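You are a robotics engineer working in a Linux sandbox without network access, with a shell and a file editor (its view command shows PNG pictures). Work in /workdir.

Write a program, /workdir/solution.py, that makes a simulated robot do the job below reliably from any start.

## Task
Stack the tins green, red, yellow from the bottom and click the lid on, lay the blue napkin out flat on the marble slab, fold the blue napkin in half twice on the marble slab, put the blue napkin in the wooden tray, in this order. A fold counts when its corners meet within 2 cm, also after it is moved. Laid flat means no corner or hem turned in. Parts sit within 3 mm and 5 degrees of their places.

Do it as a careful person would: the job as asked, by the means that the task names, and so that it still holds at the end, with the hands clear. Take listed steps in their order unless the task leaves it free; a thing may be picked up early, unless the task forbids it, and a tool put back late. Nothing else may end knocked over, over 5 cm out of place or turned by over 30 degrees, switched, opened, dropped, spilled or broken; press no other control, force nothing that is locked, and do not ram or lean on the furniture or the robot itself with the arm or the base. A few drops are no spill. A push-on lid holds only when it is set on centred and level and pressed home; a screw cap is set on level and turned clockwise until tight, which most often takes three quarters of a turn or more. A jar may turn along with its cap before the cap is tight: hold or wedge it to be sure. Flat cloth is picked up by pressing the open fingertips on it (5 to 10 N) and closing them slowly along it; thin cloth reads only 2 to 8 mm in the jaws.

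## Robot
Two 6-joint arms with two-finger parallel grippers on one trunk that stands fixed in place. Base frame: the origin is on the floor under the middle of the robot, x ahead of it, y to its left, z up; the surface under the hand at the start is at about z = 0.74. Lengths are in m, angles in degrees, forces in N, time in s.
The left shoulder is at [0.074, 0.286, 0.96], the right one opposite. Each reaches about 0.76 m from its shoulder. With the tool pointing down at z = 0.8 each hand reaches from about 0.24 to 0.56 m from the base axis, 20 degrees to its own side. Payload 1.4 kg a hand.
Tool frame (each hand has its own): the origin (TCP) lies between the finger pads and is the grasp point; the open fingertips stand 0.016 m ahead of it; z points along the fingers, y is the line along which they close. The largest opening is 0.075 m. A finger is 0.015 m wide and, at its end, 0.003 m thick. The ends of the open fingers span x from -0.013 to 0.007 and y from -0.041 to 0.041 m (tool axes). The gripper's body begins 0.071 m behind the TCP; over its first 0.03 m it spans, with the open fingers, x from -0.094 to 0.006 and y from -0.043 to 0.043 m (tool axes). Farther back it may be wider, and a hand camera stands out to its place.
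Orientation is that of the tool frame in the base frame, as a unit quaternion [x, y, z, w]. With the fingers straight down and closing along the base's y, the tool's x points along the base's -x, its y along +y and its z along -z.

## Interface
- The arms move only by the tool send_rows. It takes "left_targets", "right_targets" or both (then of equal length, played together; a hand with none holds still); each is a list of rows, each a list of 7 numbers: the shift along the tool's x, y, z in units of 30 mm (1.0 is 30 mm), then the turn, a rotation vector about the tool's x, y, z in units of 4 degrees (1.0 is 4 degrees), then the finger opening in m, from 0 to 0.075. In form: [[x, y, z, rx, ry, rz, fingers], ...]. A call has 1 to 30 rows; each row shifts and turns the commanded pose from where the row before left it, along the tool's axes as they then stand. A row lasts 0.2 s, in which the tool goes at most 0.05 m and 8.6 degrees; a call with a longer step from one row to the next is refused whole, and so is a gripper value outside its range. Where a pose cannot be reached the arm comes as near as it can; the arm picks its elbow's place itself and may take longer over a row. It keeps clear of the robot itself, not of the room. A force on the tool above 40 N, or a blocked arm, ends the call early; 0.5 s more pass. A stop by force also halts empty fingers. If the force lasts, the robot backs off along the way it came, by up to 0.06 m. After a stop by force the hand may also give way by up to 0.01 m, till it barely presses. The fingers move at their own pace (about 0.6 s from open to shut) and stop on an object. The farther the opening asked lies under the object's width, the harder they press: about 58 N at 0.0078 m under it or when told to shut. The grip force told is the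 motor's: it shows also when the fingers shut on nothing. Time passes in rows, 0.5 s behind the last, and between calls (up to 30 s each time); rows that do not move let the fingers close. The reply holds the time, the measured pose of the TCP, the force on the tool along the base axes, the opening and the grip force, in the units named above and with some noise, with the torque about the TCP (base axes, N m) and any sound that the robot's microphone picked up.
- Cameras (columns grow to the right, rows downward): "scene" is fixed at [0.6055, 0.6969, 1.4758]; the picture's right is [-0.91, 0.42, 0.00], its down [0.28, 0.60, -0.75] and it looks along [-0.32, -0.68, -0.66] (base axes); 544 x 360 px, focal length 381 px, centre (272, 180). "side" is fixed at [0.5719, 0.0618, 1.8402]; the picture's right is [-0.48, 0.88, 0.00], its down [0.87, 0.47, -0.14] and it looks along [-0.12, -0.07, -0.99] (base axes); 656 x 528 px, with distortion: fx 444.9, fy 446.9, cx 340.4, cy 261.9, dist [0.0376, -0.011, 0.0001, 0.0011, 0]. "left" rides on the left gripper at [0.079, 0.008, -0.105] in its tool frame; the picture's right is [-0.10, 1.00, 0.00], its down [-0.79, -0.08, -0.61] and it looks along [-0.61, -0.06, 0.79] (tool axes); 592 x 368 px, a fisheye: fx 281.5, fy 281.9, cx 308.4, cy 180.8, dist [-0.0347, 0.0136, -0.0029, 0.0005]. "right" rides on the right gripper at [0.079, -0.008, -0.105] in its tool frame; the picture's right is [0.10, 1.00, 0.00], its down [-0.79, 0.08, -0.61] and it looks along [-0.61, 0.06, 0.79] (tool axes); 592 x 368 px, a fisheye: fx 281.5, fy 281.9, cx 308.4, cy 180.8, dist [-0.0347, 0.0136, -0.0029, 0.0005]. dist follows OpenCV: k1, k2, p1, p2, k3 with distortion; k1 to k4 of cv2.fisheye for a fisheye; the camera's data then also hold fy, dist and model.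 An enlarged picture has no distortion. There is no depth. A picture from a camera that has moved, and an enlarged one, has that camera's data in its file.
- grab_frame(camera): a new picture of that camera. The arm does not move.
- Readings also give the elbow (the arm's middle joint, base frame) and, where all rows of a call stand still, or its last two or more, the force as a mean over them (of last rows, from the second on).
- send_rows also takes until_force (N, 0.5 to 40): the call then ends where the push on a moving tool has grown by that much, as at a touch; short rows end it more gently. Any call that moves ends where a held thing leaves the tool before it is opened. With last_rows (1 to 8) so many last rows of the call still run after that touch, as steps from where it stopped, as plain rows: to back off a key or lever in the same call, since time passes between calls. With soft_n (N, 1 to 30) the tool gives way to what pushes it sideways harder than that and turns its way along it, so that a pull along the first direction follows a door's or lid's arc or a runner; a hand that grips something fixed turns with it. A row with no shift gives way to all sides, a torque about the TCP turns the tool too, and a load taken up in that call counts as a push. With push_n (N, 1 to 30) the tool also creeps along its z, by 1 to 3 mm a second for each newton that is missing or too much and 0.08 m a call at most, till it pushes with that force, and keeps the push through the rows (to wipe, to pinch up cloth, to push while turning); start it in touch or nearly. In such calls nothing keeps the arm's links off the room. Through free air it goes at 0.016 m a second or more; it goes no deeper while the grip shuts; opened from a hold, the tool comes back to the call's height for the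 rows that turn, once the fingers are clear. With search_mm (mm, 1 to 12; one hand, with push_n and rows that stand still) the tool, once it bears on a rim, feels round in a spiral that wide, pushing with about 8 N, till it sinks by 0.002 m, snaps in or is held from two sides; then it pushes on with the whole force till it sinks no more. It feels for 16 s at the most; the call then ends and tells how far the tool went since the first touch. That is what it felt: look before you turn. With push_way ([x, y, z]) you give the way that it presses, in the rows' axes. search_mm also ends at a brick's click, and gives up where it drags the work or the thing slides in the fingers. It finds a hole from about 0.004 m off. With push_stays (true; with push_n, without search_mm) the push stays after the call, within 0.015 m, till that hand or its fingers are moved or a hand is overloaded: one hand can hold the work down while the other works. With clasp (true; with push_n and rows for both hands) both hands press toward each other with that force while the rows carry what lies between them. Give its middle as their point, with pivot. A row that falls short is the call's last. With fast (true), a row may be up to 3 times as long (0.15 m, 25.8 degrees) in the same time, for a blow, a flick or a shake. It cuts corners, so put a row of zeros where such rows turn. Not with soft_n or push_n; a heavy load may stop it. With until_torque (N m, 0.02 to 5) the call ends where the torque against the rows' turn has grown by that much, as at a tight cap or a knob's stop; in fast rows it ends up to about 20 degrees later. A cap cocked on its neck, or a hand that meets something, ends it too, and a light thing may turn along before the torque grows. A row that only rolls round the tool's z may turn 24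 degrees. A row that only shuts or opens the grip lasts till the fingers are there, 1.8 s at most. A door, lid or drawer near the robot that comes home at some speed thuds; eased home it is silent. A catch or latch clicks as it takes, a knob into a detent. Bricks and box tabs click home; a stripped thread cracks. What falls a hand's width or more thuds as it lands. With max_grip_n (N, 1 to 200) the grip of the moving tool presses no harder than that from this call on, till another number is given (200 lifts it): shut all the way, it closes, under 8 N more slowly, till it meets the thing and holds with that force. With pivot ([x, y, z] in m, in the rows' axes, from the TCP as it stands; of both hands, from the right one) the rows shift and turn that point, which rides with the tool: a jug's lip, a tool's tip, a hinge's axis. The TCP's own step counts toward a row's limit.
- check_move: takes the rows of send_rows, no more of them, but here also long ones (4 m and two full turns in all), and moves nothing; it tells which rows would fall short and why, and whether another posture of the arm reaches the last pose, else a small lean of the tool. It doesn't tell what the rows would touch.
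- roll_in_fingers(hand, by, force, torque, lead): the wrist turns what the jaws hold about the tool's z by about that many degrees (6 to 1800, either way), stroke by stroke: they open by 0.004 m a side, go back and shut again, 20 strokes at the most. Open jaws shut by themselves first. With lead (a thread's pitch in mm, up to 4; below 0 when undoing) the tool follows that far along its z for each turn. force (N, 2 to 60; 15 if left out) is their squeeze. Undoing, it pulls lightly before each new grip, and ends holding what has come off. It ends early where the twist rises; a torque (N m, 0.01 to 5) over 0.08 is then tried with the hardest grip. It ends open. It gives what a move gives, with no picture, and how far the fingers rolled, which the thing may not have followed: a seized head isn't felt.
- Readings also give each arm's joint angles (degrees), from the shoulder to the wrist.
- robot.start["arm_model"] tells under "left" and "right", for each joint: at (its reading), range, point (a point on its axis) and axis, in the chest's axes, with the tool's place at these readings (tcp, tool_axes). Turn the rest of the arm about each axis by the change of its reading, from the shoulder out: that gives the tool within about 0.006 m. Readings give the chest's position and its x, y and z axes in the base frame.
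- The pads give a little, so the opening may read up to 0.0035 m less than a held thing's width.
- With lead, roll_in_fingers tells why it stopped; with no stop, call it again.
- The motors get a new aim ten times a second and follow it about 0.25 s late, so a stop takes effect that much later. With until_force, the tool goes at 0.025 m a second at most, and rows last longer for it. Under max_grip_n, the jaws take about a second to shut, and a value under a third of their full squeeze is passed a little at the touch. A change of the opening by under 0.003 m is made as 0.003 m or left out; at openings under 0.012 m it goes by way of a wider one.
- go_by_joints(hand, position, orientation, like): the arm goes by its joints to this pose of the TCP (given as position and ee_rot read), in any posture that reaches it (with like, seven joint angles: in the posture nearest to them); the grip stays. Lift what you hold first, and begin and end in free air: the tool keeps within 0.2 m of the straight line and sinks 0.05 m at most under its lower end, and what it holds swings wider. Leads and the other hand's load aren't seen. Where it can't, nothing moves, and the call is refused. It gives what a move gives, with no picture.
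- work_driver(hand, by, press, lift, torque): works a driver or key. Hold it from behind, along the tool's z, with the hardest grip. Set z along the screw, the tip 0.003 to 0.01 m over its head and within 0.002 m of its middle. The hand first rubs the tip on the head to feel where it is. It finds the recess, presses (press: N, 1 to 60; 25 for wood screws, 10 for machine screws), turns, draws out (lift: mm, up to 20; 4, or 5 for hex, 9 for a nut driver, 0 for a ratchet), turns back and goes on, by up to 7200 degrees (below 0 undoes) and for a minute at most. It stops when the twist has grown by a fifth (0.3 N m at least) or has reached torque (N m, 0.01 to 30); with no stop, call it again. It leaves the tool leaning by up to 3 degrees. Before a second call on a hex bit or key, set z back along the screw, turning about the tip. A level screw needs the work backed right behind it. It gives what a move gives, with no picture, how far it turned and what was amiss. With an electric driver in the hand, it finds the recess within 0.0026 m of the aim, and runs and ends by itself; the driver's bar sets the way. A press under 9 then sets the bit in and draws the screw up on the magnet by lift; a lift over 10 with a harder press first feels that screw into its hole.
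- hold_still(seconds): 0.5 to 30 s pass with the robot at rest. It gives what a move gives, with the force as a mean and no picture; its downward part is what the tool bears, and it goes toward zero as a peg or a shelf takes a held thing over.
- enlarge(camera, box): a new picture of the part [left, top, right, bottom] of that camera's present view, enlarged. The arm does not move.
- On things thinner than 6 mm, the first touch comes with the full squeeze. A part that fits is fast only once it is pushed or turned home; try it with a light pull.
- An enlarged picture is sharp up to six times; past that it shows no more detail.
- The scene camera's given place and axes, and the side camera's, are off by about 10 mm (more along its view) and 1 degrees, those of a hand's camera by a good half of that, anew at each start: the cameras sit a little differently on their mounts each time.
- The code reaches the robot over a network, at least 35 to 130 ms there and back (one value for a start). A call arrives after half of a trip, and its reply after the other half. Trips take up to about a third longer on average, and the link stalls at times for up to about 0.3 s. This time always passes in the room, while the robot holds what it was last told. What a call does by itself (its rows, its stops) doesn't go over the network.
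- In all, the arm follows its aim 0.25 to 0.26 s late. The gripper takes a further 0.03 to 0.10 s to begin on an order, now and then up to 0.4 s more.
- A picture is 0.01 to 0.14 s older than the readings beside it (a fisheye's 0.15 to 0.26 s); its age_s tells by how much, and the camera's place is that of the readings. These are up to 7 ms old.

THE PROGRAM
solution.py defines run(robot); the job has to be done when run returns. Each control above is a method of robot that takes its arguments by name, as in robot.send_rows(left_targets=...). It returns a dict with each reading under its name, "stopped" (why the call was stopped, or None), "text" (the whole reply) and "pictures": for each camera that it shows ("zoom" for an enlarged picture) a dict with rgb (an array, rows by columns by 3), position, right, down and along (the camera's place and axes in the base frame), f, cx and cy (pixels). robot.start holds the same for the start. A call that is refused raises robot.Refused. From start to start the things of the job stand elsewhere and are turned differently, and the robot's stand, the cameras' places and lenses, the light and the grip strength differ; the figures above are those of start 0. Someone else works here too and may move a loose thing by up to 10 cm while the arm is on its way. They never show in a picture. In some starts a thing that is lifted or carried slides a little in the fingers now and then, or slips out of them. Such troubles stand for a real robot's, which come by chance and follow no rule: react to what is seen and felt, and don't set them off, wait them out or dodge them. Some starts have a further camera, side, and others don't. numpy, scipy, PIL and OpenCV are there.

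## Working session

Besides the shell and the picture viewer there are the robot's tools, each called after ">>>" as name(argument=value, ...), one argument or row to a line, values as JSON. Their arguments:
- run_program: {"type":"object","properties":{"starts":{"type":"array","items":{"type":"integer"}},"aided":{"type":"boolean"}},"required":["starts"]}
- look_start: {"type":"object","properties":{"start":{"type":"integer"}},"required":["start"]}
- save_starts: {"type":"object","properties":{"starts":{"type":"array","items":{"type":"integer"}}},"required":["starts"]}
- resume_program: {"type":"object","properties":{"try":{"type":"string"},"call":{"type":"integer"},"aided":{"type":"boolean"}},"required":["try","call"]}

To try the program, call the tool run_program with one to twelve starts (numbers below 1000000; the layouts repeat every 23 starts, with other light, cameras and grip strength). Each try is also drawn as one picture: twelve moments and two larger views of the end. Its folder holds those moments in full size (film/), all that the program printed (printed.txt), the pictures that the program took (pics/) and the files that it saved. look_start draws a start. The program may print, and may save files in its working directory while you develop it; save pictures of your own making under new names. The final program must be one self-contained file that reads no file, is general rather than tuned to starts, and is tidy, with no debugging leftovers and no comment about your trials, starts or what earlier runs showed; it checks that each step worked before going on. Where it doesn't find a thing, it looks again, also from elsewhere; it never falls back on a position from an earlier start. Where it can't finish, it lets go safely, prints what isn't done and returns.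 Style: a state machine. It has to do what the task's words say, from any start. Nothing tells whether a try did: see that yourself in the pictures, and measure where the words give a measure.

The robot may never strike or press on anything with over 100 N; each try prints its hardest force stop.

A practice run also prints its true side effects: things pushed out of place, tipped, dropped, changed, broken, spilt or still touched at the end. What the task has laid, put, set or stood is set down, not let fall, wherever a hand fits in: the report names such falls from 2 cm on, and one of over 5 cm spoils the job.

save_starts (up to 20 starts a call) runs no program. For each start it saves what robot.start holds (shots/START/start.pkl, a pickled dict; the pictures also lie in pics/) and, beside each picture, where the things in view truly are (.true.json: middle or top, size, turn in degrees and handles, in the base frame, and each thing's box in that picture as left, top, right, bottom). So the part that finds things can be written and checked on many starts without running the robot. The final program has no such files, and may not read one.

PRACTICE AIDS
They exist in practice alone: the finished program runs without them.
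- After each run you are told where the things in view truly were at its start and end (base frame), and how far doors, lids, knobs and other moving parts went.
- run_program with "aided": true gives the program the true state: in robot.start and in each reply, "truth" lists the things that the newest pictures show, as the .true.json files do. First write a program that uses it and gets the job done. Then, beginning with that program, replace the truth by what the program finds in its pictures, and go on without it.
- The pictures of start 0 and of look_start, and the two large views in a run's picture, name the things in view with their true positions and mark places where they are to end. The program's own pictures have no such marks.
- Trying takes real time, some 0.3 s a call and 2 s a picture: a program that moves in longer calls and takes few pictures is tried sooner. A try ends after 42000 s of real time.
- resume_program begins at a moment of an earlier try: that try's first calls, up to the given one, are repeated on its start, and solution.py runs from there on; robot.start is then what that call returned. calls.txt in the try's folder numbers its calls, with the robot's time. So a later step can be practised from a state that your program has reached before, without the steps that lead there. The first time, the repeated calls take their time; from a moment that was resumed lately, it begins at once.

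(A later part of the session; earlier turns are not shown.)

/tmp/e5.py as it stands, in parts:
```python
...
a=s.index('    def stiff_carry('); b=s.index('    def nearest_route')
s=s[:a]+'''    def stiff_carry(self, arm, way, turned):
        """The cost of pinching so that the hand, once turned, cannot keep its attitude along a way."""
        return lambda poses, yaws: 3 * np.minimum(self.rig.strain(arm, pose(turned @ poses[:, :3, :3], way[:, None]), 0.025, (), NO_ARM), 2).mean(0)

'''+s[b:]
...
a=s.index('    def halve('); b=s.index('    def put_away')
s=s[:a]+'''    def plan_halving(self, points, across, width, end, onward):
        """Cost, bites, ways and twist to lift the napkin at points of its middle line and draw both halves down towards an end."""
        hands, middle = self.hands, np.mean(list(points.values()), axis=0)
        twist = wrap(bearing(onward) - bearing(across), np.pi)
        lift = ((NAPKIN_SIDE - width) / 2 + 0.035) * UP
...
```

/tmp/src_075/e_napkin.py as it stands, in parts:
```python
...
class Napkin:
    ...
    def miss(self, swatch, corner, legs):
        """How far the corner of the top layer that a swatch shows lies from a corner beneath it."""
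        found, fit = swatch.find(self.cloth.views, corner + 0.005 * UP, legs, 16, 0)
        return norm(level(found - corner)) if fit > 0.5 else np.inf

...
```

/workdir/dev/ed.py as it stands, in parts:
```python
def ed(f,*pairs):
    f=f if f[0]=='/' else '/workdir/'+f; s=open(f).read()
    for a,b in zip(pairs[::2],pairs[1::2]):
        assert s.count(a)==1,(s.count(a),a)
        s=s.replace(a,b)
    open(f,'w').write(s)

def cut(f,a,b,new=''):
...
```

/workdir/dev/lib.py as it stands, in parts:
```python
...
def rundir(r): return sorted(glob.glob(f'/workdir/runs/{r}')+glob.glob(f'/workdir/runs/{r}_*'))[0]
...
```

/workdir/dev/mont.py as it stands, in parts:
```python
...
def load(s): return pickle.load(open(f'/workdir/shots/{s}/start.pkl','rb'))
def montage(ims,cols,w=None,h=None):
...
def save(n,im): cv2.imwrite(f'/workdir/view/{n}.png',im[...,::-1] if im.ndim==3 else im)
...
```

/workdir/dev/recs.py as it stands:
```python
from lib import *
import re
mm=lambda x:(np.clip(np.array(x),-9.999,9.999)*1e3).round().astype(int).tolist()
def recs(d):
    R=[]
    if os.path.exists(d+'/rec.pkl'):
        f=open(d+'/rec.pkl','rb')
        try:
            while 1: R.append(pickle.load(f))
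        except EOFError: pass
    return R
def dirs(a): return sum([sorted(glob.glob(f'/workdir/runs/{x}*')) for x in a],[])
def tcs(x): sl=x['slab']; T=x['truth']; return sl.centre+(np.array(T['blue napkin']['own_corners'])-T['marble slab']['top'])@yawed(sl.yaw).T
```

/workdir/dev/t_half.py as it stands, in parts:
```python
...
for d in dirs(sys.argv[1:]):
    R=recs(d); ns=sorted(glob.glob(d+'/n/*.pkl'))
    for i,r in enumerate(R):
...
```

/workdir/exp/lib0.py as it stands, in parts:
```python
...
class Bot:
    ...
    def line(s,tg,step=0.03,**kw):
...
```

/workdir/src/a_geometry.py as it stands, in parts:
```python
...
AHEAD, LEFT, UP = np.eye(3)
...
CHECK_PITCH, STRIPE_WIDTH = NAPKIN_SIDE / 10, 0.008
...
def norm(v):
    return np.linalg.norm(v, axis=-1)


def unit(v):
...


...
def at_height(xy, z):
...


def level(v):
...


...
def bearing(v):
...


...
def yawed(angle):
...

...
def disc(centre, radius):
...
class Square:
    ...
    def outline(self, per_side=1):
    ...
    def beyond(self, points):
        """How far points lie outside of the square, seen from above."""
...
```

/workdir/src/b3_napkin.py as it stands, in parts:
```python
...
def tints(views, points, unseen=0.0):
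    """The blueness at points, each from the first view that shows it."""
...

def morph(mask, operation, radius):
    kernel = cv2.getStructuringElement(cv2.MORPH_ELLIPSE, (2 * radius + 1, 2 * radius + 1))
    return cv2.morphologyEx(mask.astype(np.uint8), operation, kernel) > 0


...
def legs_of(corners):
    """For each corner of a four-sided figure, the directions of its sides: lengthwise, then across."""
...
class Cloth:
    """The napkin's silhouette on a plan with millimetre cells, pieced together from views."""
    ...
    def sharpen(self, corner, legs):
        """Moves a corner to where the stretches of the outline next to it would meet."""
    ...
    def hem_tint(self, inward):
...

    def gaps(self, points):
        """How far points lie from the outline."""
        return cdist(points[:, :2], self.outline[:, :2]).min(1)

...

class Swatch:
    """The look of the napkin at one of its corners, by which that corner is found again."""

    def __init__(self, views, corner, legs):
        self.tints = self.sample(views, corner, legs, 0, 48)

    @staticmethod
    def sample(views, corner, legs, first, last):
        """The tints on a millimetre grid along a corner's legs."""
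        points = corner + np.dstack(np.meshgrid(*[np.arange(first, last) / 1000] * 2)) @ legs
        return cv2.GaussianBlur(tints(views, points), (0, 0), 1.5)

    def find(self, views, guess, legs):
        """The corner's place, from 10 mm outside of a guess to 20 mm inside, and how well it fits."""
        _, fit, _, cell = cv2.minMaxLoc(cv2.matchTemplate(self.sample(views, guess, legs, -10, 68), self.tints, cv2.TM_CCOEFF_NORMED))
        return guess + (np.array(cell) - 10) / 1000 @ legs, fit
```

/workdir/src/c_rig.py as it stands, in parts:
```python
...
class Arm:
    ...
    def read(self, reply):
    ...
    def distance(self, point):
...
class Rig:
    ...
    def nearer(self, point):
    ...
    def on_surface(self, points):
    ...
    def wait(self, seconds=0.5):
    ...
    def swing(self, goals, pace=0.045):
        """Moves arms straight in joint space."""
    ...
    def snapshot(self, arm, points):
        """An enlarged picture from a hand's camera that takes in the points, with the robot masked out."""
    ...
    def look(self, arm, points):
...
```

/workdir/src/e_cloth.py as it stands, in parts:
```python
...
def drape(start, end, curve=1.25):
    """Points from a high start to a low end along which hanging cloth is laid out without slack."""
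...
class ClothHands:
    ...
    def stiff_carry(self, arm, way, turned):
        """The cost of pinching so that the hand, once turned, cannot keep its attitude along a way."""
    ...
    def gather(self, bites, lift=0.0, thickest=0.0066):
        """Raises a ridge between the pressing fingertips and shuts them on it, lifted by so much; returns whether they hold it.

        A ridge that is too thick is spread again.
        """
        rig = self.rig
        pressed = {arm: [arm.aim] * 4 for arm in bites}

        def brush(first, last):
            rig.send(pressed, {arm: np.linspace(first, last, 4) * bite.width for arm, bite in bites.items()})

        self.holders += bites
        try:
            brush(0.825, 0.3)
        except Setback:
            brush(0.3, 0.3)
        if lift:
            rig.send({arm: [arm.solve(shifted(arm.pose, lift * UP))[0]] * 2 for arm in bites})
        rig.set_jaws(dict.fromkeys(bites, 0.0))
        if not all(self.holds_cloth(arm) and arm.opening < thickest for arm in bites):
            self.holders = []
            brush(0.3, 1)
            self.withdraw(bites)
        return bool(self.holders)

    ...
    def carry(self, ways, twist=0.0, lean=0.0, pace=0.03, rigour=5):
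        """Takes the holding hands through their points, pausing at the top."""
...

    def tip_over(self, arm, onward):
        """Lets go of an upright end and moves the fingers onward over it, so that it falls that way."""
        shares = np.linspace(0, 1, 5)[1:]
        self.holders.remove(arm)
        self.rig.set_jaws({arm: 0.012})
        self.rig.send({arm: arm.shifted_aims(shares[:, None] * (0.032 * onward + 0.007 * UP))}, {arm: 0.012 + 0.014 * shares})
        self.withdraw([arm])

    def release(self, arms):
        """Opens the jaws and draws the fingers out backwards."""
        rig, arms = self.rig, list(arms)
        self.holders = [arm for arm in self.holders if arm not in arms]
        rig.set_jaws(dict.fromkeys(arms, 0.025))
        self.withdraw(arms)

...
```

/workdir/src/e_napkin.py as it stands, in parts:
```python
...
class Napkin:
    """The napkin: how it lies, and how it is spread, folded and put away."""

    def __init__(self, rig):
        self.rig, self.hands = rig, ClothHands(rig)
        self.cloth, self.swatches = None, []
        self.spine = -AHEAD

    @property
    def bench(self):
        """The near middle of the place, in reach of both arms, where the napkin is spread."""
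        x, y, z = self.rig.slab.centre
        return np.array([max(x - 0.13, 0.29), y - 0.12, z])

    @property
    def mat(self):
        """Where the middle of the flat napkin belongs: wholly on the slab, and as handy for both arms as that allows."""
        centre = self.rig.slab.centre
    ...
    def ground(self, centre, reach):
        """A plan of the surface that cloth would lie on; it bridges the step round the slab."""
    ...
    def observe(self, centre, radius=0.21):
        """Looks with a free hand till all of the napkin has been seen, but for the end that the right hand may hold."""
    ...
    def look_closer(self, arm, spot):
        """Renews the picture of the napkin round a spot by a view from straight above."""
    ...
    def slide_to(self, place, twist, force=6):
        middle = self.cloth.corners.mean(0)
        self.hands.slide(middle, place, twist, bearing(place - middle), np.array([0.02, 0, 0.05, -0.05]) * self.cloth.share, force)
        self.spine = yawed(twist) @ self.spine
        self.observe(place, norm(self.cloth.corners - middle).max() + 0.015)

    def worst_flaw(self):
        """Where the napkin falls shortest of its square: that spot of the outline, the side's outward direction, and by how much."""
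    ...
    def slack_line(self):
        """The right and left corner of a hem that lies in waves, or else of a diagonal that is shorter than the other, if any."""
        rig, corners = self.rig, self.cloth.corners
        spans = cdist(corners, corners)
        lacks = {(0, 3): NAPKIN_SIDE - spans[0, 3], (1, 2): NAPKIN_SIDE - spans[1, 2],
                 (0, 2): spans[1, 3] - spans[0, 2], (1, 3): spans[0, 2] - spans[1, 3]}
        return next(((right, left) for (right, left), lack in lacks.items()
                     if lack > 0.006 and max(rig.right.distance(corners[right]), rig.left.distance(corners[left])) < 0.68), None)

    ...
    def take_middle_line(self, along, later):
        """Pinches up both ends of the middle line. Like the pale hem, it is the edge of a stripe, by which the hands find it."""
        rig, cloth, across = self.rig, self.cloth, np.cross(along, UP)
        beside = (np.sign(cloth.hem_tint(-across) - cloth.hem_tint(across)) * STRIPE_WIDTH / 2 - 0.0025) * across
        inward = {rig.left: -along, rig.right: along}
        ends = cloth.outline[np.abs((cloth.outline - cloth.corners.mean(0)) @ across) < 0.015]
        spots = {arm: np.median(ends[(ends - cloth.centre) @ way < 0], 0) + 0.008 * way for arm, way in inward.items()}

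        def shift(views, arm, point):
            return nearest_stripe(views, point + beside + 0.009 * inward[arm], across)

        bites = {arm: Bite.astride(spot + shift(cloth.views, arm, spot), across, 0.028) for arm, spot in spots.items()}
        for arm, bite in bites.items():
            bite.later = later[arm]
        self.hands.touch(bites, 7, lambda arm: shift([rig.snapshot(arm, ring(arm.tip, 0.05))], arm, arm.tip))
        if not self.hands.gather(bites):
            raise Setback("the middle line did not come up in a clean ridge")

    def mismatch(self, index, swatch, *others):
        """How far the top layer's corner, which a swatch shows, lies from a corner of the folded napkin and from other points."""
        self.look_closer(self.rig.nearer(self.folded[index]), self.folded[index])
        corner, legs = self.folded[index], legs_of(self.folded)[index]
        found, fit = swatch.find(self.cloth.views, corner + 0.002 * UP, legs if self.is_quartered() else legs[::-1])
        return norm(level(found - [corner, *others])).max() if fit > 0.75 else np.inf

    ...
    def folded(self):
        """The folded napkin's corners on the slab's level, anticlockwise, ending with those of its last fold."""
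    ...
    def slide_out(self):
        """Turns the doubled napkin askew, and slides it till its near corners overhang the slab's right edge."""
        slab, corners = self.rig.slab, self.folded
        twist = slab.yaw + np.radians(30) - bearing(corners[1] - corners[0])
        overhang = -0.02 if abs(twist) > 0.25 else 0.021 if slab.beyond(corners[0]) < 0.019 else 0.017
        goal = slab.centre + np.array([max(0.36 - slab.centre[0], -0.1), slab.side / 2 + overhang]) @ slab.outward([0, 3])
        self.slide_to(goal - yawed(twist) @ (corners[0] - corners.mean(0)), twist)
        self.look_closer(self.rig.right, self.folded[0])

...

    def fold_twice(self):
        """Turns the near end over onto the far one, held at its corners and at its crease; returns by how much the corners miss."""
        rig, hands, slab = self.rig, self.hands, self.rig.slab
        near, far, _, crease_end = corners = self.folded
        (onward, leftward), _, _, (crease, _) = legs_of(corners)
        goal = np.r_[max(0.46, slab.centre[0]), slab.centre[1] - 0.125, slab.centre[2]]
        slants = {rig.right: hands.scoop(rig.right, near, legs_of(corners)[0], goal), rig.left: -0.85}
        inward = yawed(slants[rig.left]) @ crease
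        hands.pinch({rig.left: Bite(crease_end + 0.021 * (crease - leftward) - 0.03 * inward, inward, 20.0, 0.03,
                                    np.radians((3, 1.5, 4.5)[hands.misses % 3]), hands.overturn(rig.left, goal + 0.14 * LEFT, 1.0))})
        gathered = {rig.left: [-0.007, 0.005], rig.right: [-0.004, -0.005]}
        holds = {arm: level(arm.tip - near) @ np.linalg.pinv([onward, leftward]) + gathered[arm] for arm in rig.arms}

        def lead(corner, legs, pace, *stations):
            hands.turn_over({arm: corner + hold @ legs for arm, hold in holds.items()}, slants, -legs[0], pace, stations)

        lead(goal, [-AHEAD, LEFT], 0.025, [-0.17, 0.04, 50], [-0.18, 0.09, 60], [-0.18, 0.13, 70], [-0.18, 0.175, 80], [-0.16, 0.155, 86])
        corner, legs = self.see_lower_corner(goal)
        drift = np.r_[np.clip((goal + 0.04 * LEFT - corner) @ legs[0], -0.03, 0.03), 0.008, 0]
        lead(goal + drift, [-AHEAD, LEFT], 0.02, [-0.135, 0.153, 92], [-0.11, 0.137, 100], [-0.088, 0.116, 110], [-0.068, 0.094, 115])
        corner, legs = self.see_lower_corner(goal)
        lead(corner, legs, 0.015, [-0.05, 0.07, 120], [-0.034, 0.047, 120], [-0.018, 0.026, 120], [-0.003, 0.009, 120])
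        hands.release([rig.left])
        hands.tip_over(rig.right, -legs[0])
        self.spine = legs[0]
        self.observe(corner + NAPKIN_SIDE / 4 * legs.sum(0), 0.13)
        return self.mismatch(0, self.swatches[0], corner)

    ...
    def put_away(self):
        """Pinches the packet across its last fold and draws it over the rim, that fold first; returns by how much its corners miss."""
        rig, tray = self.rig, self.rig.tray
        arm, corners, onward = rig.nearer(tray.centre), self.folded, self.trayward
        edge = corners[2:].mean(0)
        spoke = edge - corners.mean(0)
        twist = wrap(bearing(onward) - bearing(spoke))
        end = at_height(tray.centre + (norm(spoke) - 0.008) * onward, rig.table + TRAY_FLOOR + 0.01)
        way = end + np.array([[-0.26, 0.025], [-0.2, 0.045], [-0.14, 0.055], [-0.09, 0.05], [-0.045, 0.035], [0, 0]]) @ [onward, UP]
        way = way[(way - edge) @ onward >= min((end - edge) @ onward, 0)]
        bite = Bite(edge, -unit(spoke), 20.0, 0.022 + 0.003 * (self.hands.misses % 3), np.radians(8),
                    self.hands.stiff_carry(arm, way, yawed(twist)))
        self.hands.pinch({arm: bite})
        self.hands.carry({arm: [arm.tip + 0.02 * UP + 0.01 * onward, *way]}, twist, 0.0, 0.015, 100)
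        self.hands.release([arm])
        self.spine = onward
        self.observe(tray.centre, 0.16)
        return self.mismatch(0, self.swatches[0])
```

View /workdir/view/v.png

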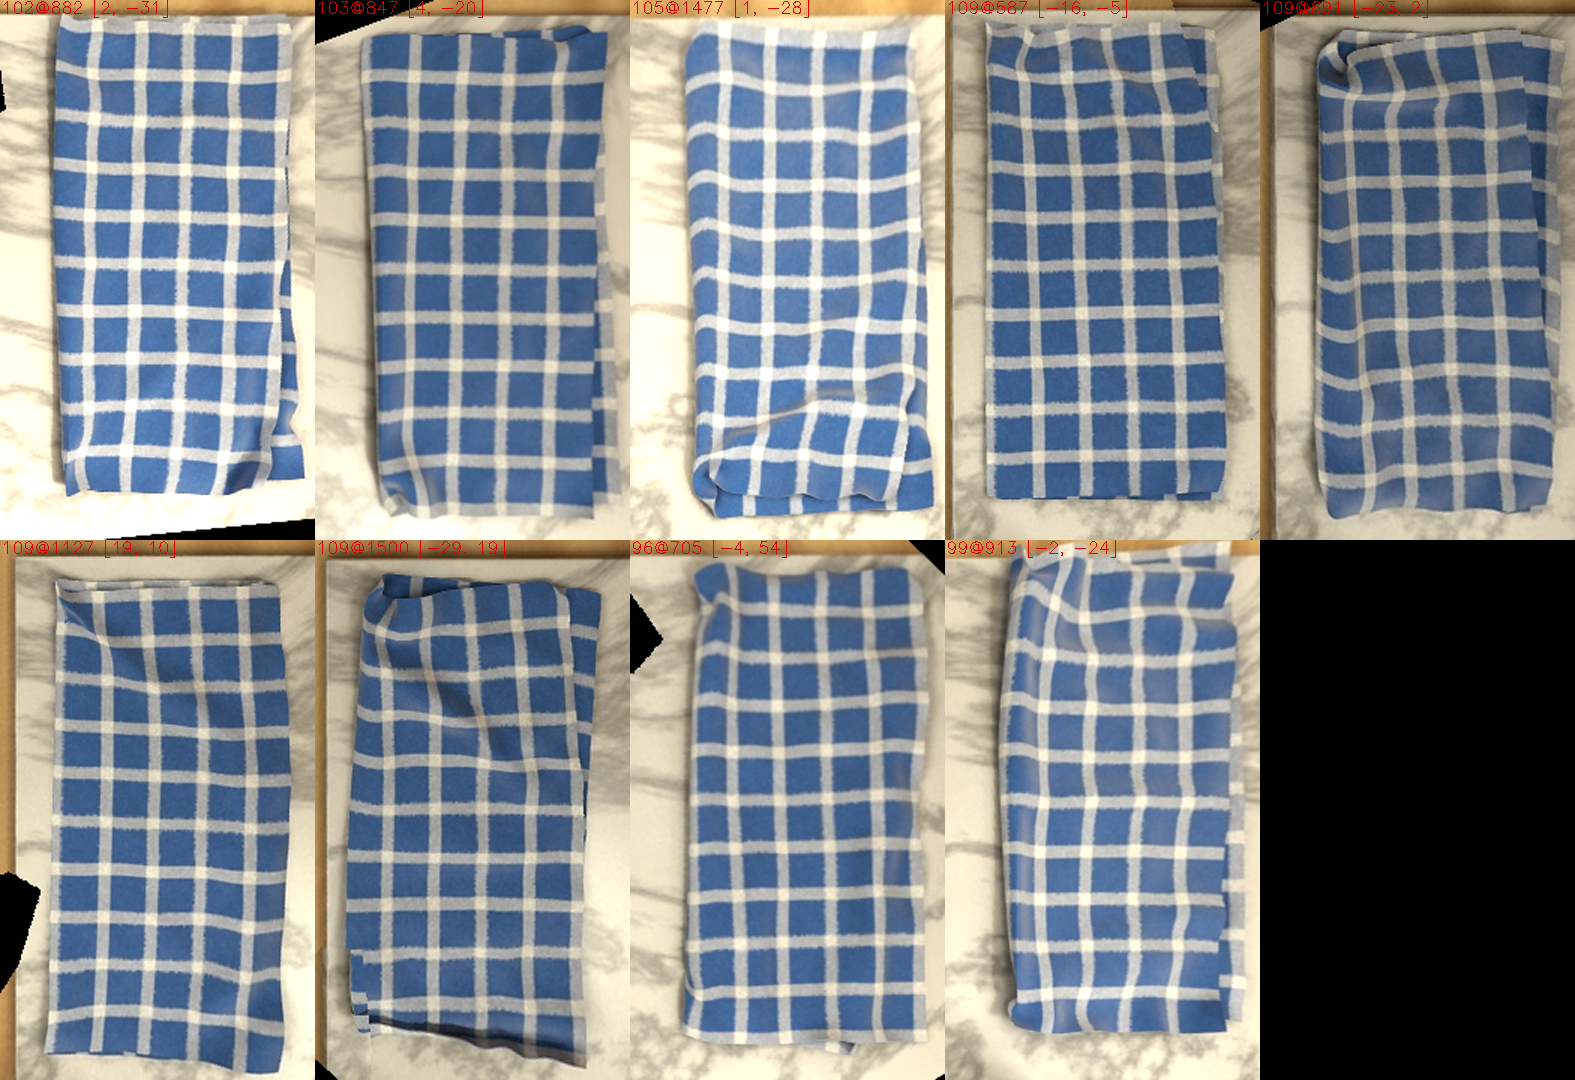

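```bash
cd /workdir; mkdir -p bak/224 && cp src/*.py exp/common.py bak/224/; cat dev/ed.py; python - <<'EOF'
import sys; sys.path.insert(0,'dev')
from ed import *
f='src/b3_napkin.py'
s=open(f).read(); s=s[:s.index('\n\nclass Swatch')]; open(f,'w').write(s)
ed(f,'''def morph(mask''','''def find_top_corner(views, corner, legs, pale_hems):
    """The top layer's corner near a corner of the outline, found by the check that begins there; None if it is turned in."""
    steps = np.arange(-7, 68) / 1000
    points = corner + 0.002 * UP + np.dstack(np.meshgrid(steps, steps)) @ legs
    stripes = [(np.arange(0.5, 40) / 1000 + STRIPE_WIDTH * (not pale)) % CHECK_PITCH < STRIPE_WIDTH for pale in pale_hems]
    check = np.outer(2 - stripes[1], 2 - stripes[0]).astype(np.float32)
    fits = cv2.matchTemplate(*(cv2.GaussianBlur(image, (0, 0), 1.5) for image in (tints(views, points), check)), cv2.TM_CCOEFF_NORMED)
    best = np.unravel_index(np.argmax(fits - 5 * norm(points - corner)[:len(fits), :len(fits)]), fits.shape)
    return points[best] if fits[best] > 0.84 else None


def morph(mask''',
'''    def gaps(self, points):''','''    def pale_hems(self):
        """For each corner and each of its legs, whether the check begins with a stripe that way."""
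        return np.array([[self.hem_tint(leg) < self.hem_tint(-leg) for leg in legs] for legs in legs_of(self.corners)])

    def mismatch(self, corner, legs, pale_hems):
        """How far the top layer's corner lies from a corner of the outline."""
        found = find_top_corner(self.views, corner, legs, pale_hems)
        return np.inf if found is None else norm(level(found - corner))

    def gaps(self, points):''')
f='src/e_cloth.py'
cut(f,'    def tip_over','    def release','')
ed(f,'''            self.holders = []
            brush(0.3, 1)''','''            self.holders = []
            rig.swing({arm: aims[0] for arm, aims in pressed.items()}, 0.006)
            brush(0.3, 1)''')
f='src/e_napkin.py'
ed(f,'self.cloth, self.swatches = None, []','self.cloth, self.pale_hems = None, None',
'''        self.observe(place, norm(self.cloth.corners - middle).max() + 0.015)
''','''        self.observe(place, norm(self.cloth.corners - middle).max() + 0.015)
        self.spine = legs_of(self.folded)[0, 1]
''',
'''                     if lack > 0.006 and max(rig.right.distance(corners[right]), rig.left.distance(corners[left])) < 0.68), None)''',
'''                     if lack > 0.006 and rig.slab.beyond(corners[[right, left]]).max() < 0.005
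                     and max(rig.right.distance(corners[right]), rig.left.distance(corners[left])) < 0.68), None)''',
'0) + 0.008 * way','0) + 0.012 * way',
'corners.mean(0)), twist)\n        self.look_closer','corners.mean(0)), twist, 10)\n        self.look_closer',
'return self.mismatch(0, self.swatches[0])\n','return self.mismatch(0, self.pale_hems[0])\n')
cut(f,'    def mismatch','    @property\n    def folded','''    def mismatch(self, index, pale_hems):
        """How far the top layer's corner lies from a corner of the folded napkin."""
        self.look_closer(self.rig.nearer(self.folded[index]), self.folded[index])
        return self.cloth.mismatch(self.folded[index], legs_of(self.folded)[index], pale_hems)

    def landing_mismatch(self, arm):
        """The same for the corner that trails from a hand which is laying the halves out."""
        index, inward = (2, -LEFT) if arm is self.rig.left else (1, LEFT)
        middle = self.rig.on_surface(arm.tip + 0.1 * AHEAD + 0.035 * inward)
        cloth = Cloth(self.ground(middle, 0.075), [self.rig.snapshot(arm, disc(middle, 0.11))])
        return cloth.mismatch(cloth.corners[index], legs_of(cloth.corners)[index], self.pale_hems[index])

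    def land(self, top, way, sides):
        """Lowers the hanging halves from the top along a way, and anew while their corners do not come to lie together."""
        for tolerance in (0.009, 0.01, 0.011, 0.012, np.inf):
            self.rig.wait(1.0)
            self.hands.carry({arm: way + side for arm, side in sides.items()})
            if max(map(self.landing_mismatch, sides)) <= tolerance:
                break
            self.hands.carry({arm: [at_height(way[-2], top[2]), top] + side for arm, side in sides.items()})

    def fold_once(self):
        """Lifts the napkin by its middle line and lays the hanging halves out together; returns by how much their corners miss."""
        rig, hands, corners = self.rig, self.hands, self.cloth.corners
        self.pale_hems = self.cloth.pale_hems()
        middle, along = corners.mean(0), unit(corners[2:].sum(0) - corners[:2].sum(0))
        sides = {rig.left: 0.146 * LEFT, rig.right: -0.146 * LEFT}
        top, twist = self.lane + [0.19, 0, 0.16], np.pi / 2 - bearing(along)
        rise = np.array([at_height(0.6 * middle + 0.4 * top, top[2] - 0.01), top])
        descent = np.r_[drape(top - [0.07, 0, 0.028], self.lane + [-0.055, 0, 0.015], 0.85), [self.lane + [-0.06, 0, 0.013]]]
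        self.take_middle_line(along, {arm: hands.stiff_carry(arm, descent[-1:] + side, yawed(twist)) for arm, side in sides.items()})
        hands.carry({arm: [arm.tip + 0.05 * UP, *rise + side] for arm, side in sides.items()}, twist)
        self.land(top, descent[:5], sides)
        hands.carry({arm: descent[5:] + side for arm, side in sides.items()}, 0.0, 0.6)
        hands.release(sides)
        self.spine = -AHEAD
        self.observe(self.lane, 0.2)
        return max(self.mismatch(index, self.pale_hems[index + 1, ::-1]) for index in (0, 1))

''')
ed(f,'''    def fold_twice(self):''','''    def review_lower_corner(self, corner, legs):
        """Corrects that corner sideways by the right hand's view, the more the steeper it is."""
        view = self.rig.look(self.rig.right, disc(corner, 0.12))
        seen = Cloth(self.ground(corner + 0.04 * legs[1], 0.09), [view]).sharpen(corner, legs)
        return corner + 0.85 * unit(view.eye - corner)[2] * ((seen - corner) @ legs[1]) * legs[1]

    def fold_twice(self):''',
'''        lead(corner, legs, 0.015,''','''        corner = self.review_lower_corner(corner, legs)
        lead(corner, legs, 0.015,''',
'hands.tip_over(rig.right, -legs[0])','hands.release([rig.right])',
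'self.mismatch(0, self.swatches[0], corner)','self.mismatch(0, self.pale_hems[0])')
EOF
grep -n -i swatch src/*.py dev/*hooks.py exp/common.py | cut -c1-120; grep -n "def disc" -A8 src/a_geometry.py; cat dev/lib.py | head -30
```

```text
def ed(f,*pairs):
    f=f if f[0]=='/' else '/workdir/'+f; s=open(f).read()
    for a,b in zip(pairs[::2],pairs[1::2]):
        assert s.count(a)==1,(s.count(a),a)
        s=s.replace(a,b)
    open(f,'w').write(s)

def cut(f,a,b,new=''):
    f='/workdir/'+f; s=open(f).read(); i=s.index(a); j=s.index(b,i) if b else len(s); open(f,'w').write(s[:i]+new+s[j:])
dev/clothhooks.py:67:    log('  swatch','shift',mm(r[0]-guess)[:2],'fit',round(r[1],2),'true-found',e)
dev/clothhooks.py:68:_wrap(Swatch,'find',_sw)
exp/common.py:47:_wrap(Swatch,'find',lambda s,r,views,guess,legs,*a:rec('find',JOB[0].rig,guess=guess,legs=legs,tints=s.
140:def disc(centre, radius):
141-    return np.concatenate([ring(centre, radius), ring(centre, 0.6 * radius, 8), ring(centre, 0.25 * radius, 4)])
142-
143-
144-def combinations(*ranges):
145-    return [axis.ravel() for axis in np.meshgrid(*ranges, indexing="ij")]
146-
147-
148-def hand_pose(tip, yaw, tilt, towards=None):
import sys,glob,pickle,os
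sys.path.insert(0,'/workdir/dev')
from mont import *
for _f in sorted(glob.glob('/workdir/src/*.py')): exec(compile(open(_f).read(),_f,'exec'))
np.set_printoptions(precision=4, suppress=True, linewidth=180)
def lv(f):
    d=pickle.load(open(f,'rb')); v=View.__new__(View); v.__dict__=d['view']; v.rgb=v.rgb.astype(np.float32); d['v']=v; v.__dict__.setdefault('glare',225)
    if 'slab' in d: d['slab']=Square(**d['slab'])
    return d
def rundir(r): return sorted(glob.glob(f'/workdir/runs/{r}')+glob.glob(f'/workdir/runs/{r}_*'))[0]
def views(r,lo=0,hi=99999): return [lv(f) for f in sorted(glob.glob(rundir(r)+'/v/*.pkl')) if lo<=int(os.path.basename(f)[:4])<=hi]
def u8(a): return np.ascontiguousarray(np.clip(a,0,255).astype(np.uint8))
def ck(run,n=None):
    class U(pickle.Unpickler):
        def persistent_load(s,name): return globals()[name]
    fs=sorted(glob.glob(rundir(run)+'/ck/*.pkl'))
    return U(open(fs[-1] if n is None else f'{rundir(run)}/ck/{n:04d}.pkl','rb')).load()
import json
def things(s): 
    T={}
    for f in glob.glob(f'/workdir/shots/{s}/pics/*.true.json'): T.update({t['name']:t for t in json.load(open(f))['things']})
    return T
class FakeRobot:
    def __init__(s,n): s.start=load(n)
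def fake(n):
    rig=Rig(FakeRobot(n)); T=things(n); rig.slab=Square(np.array(T['marble slab']['top']),0.0,SLAB_SIDE)
    g=np.array(T['green tiffin tin']['centre']); rig.posts['lid']=(at_height(g,0.871),0.045); rig.posts['knob']=(at_height(g,0.888),0.013)
    return rig,T
```

```bash
cd /workdir/dev; cat > t_n.py <<'EOF'
from recs import *
# plan pictures of observations: t_n.py RUN lo hi [RUN lo hi ...]
ims=[]; a=sys.argv[1:]
for run,lo,hi in zip(a[::3],a[1::3],a[2::3]):
    for f in sorted(glob.glob(rundir(run)+'/n/*.pkl')):
        if int(lo)<=int(f[-8:-4])<=int(hi):
            n=pickle.load(open(f,'rb')); I=cv2.imdecode(n['im'],1); X=lambda p:tuple(((p-n['centre'])[:2]*1e3+300).astype(int).tolist())
            if n['true'] is not None:
                for p in n['true']: cv2.circle(I,X(p),5,(255,0,0),-1)
            for e,w in n['bites']: cv2.line(I,X(e),X(e+0.03*w),(0,255,0),4)
            I=cv2.resize(np.ascontiguousarray(I.transpose(1,0,2)[::-1,::-1][40:560,40:560]),(260,260),interpolation=cv2.INTER_AREA); cv2.putText(I,f"{run.split('start')[1]}@{n['n']} {n['who']}",(1,12),0,0.45,(255,0,0),1); ims.append(I)
save('v',montage(ims,6))
EOF
python t_n.py 224_start103 1100 1460 224_start93 1070 1400 224_start96 1060 1300
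```

```text
(no output)
```

View /workdir/view/v.png

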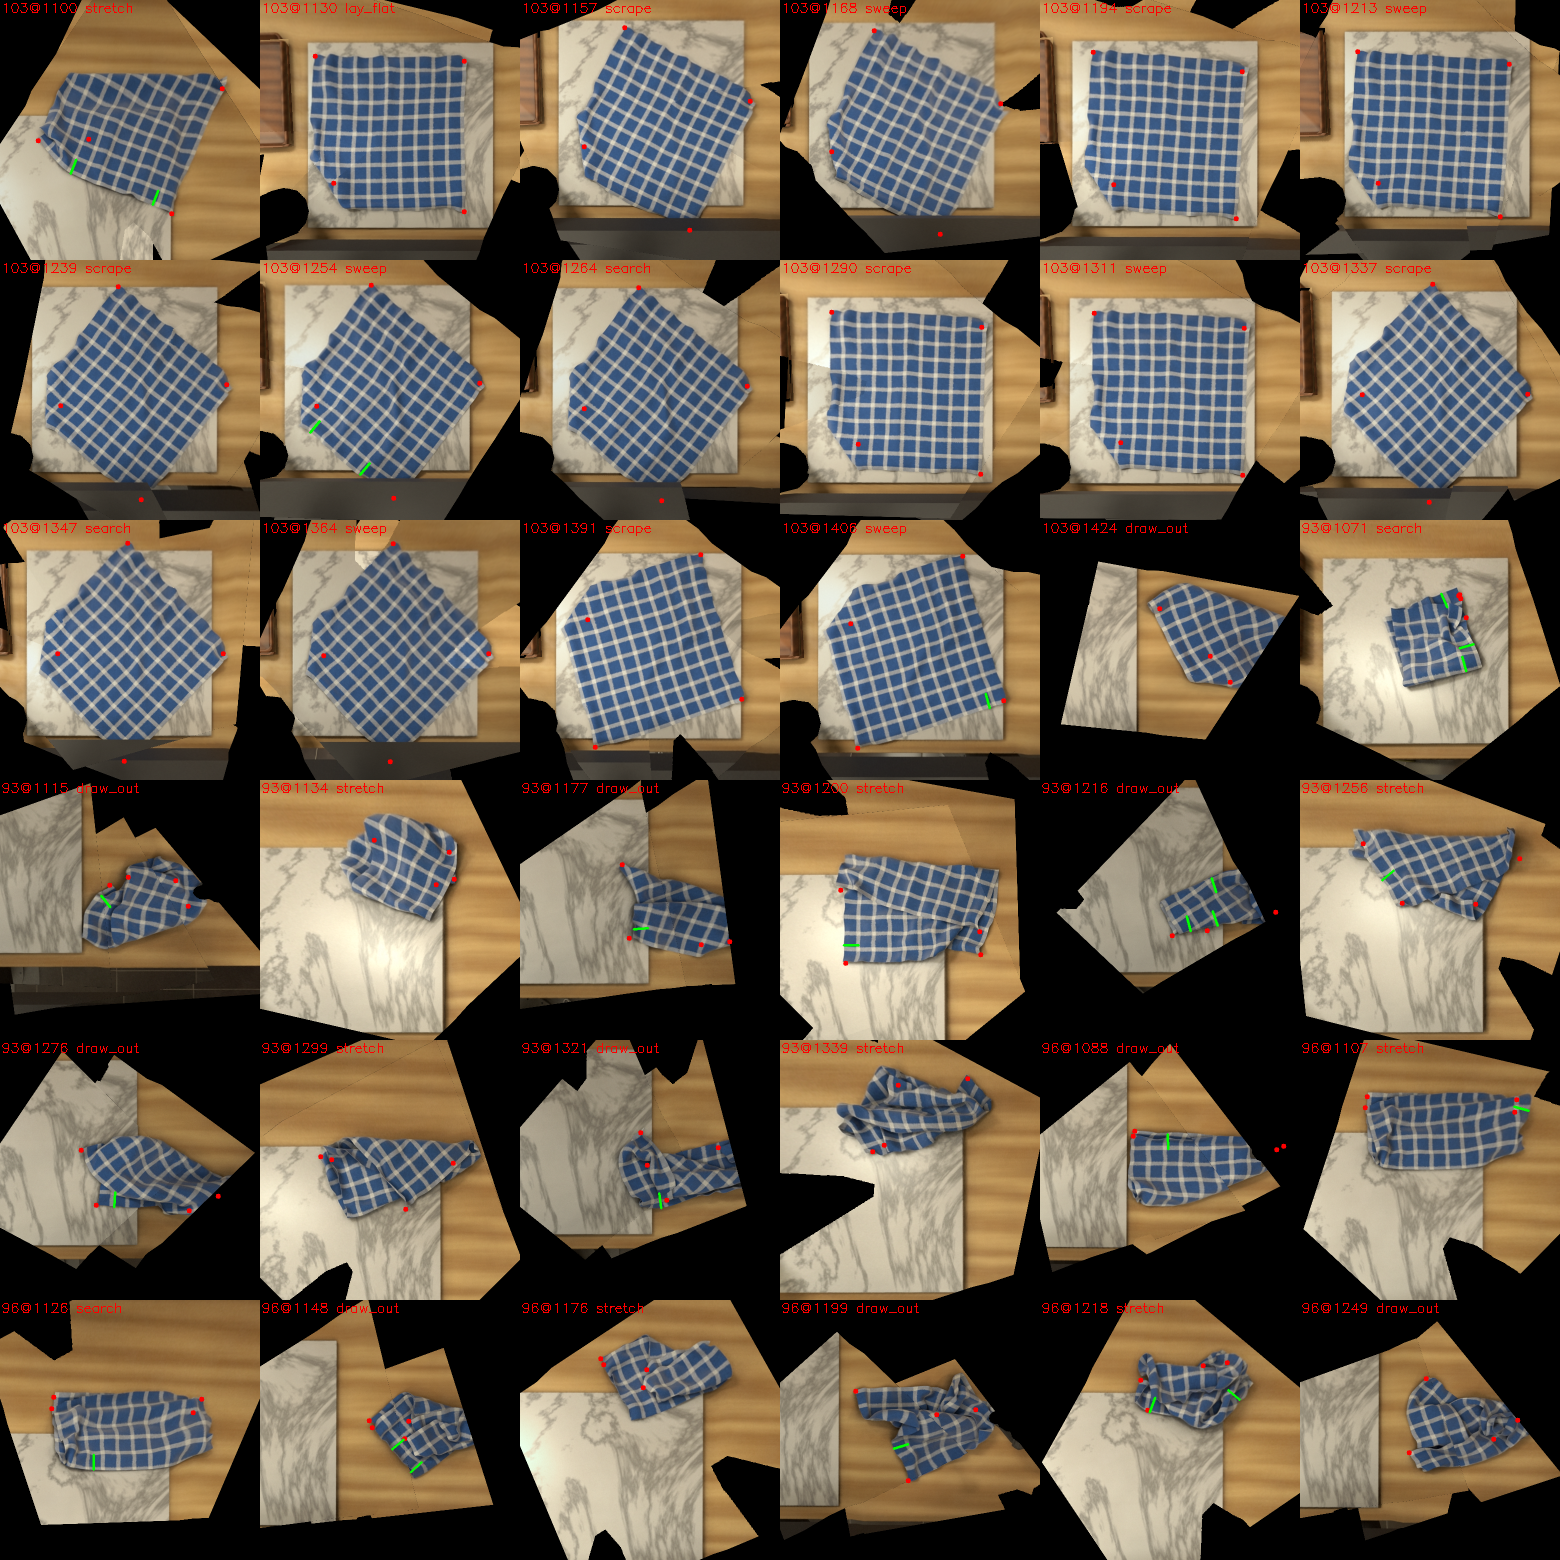

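```bash
cd /workdir && ls && wc -l src/*.py dev/*hooks.py exp/common.py exp/loop.py && cat dev/x.sh && cat exp/loop.py
```

```text
__pycache__
bak
dev
exp
pics
runs
shots
solution.py
src
start0
view
   244 src/a_geometry.py
   180 src/b1_view.py
   127 src/b2_tiffin.py
   174 src/b3_napkin.py
   469 src/c_rig.py
   269 src/d_tiffin.py
   320 src/e_cloth.py
   459 src/e_napkin.py
   160 src/f_job.py
    76 dev/clothhooks.py
    43 dev/hooks.py
    32 dev/jobhooks.py
    89 exp/common.py
    12 exp/loop.py
  2654 total
#!/bin/bash
cd /workdir; dev/mkexp.sh src/*.py dev/hooks.py dev/jobhooks.py dev/clothhooks.py "$@"
FOLD_TOLERANCE=0.02; LIMIT=1e9; SOFT,HARD=2800,4300; VARIANT=lambda rig:SPY.n%2
def main(job):
    el=lambda:time.time()-SPY.t0; errors=0
    while job.state!='done' and el()<HARD+500*(job.folds>0) and errors<5 and job.visits['find_parts']<10:
        s=job.state; job.visits[s]+=1
        try:
            job.step()
            if s in('fold_once','slide_out','fold_twice','line_up','put_away') and job.state!='find_napkin':
                fixed('scene',job.napkin.cloth.centre,0.14 if s in('fold_once','slide_out') else 0.1,s); spread4(s)
            if job.state=='finish' and el()<SOFT:
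                log('AGAIN'); job.folds=0; job.state=job.next_for_napkin()
        except Exception: log(traceback.format_exc()); errors+=1; job.state='find_napkin'
```

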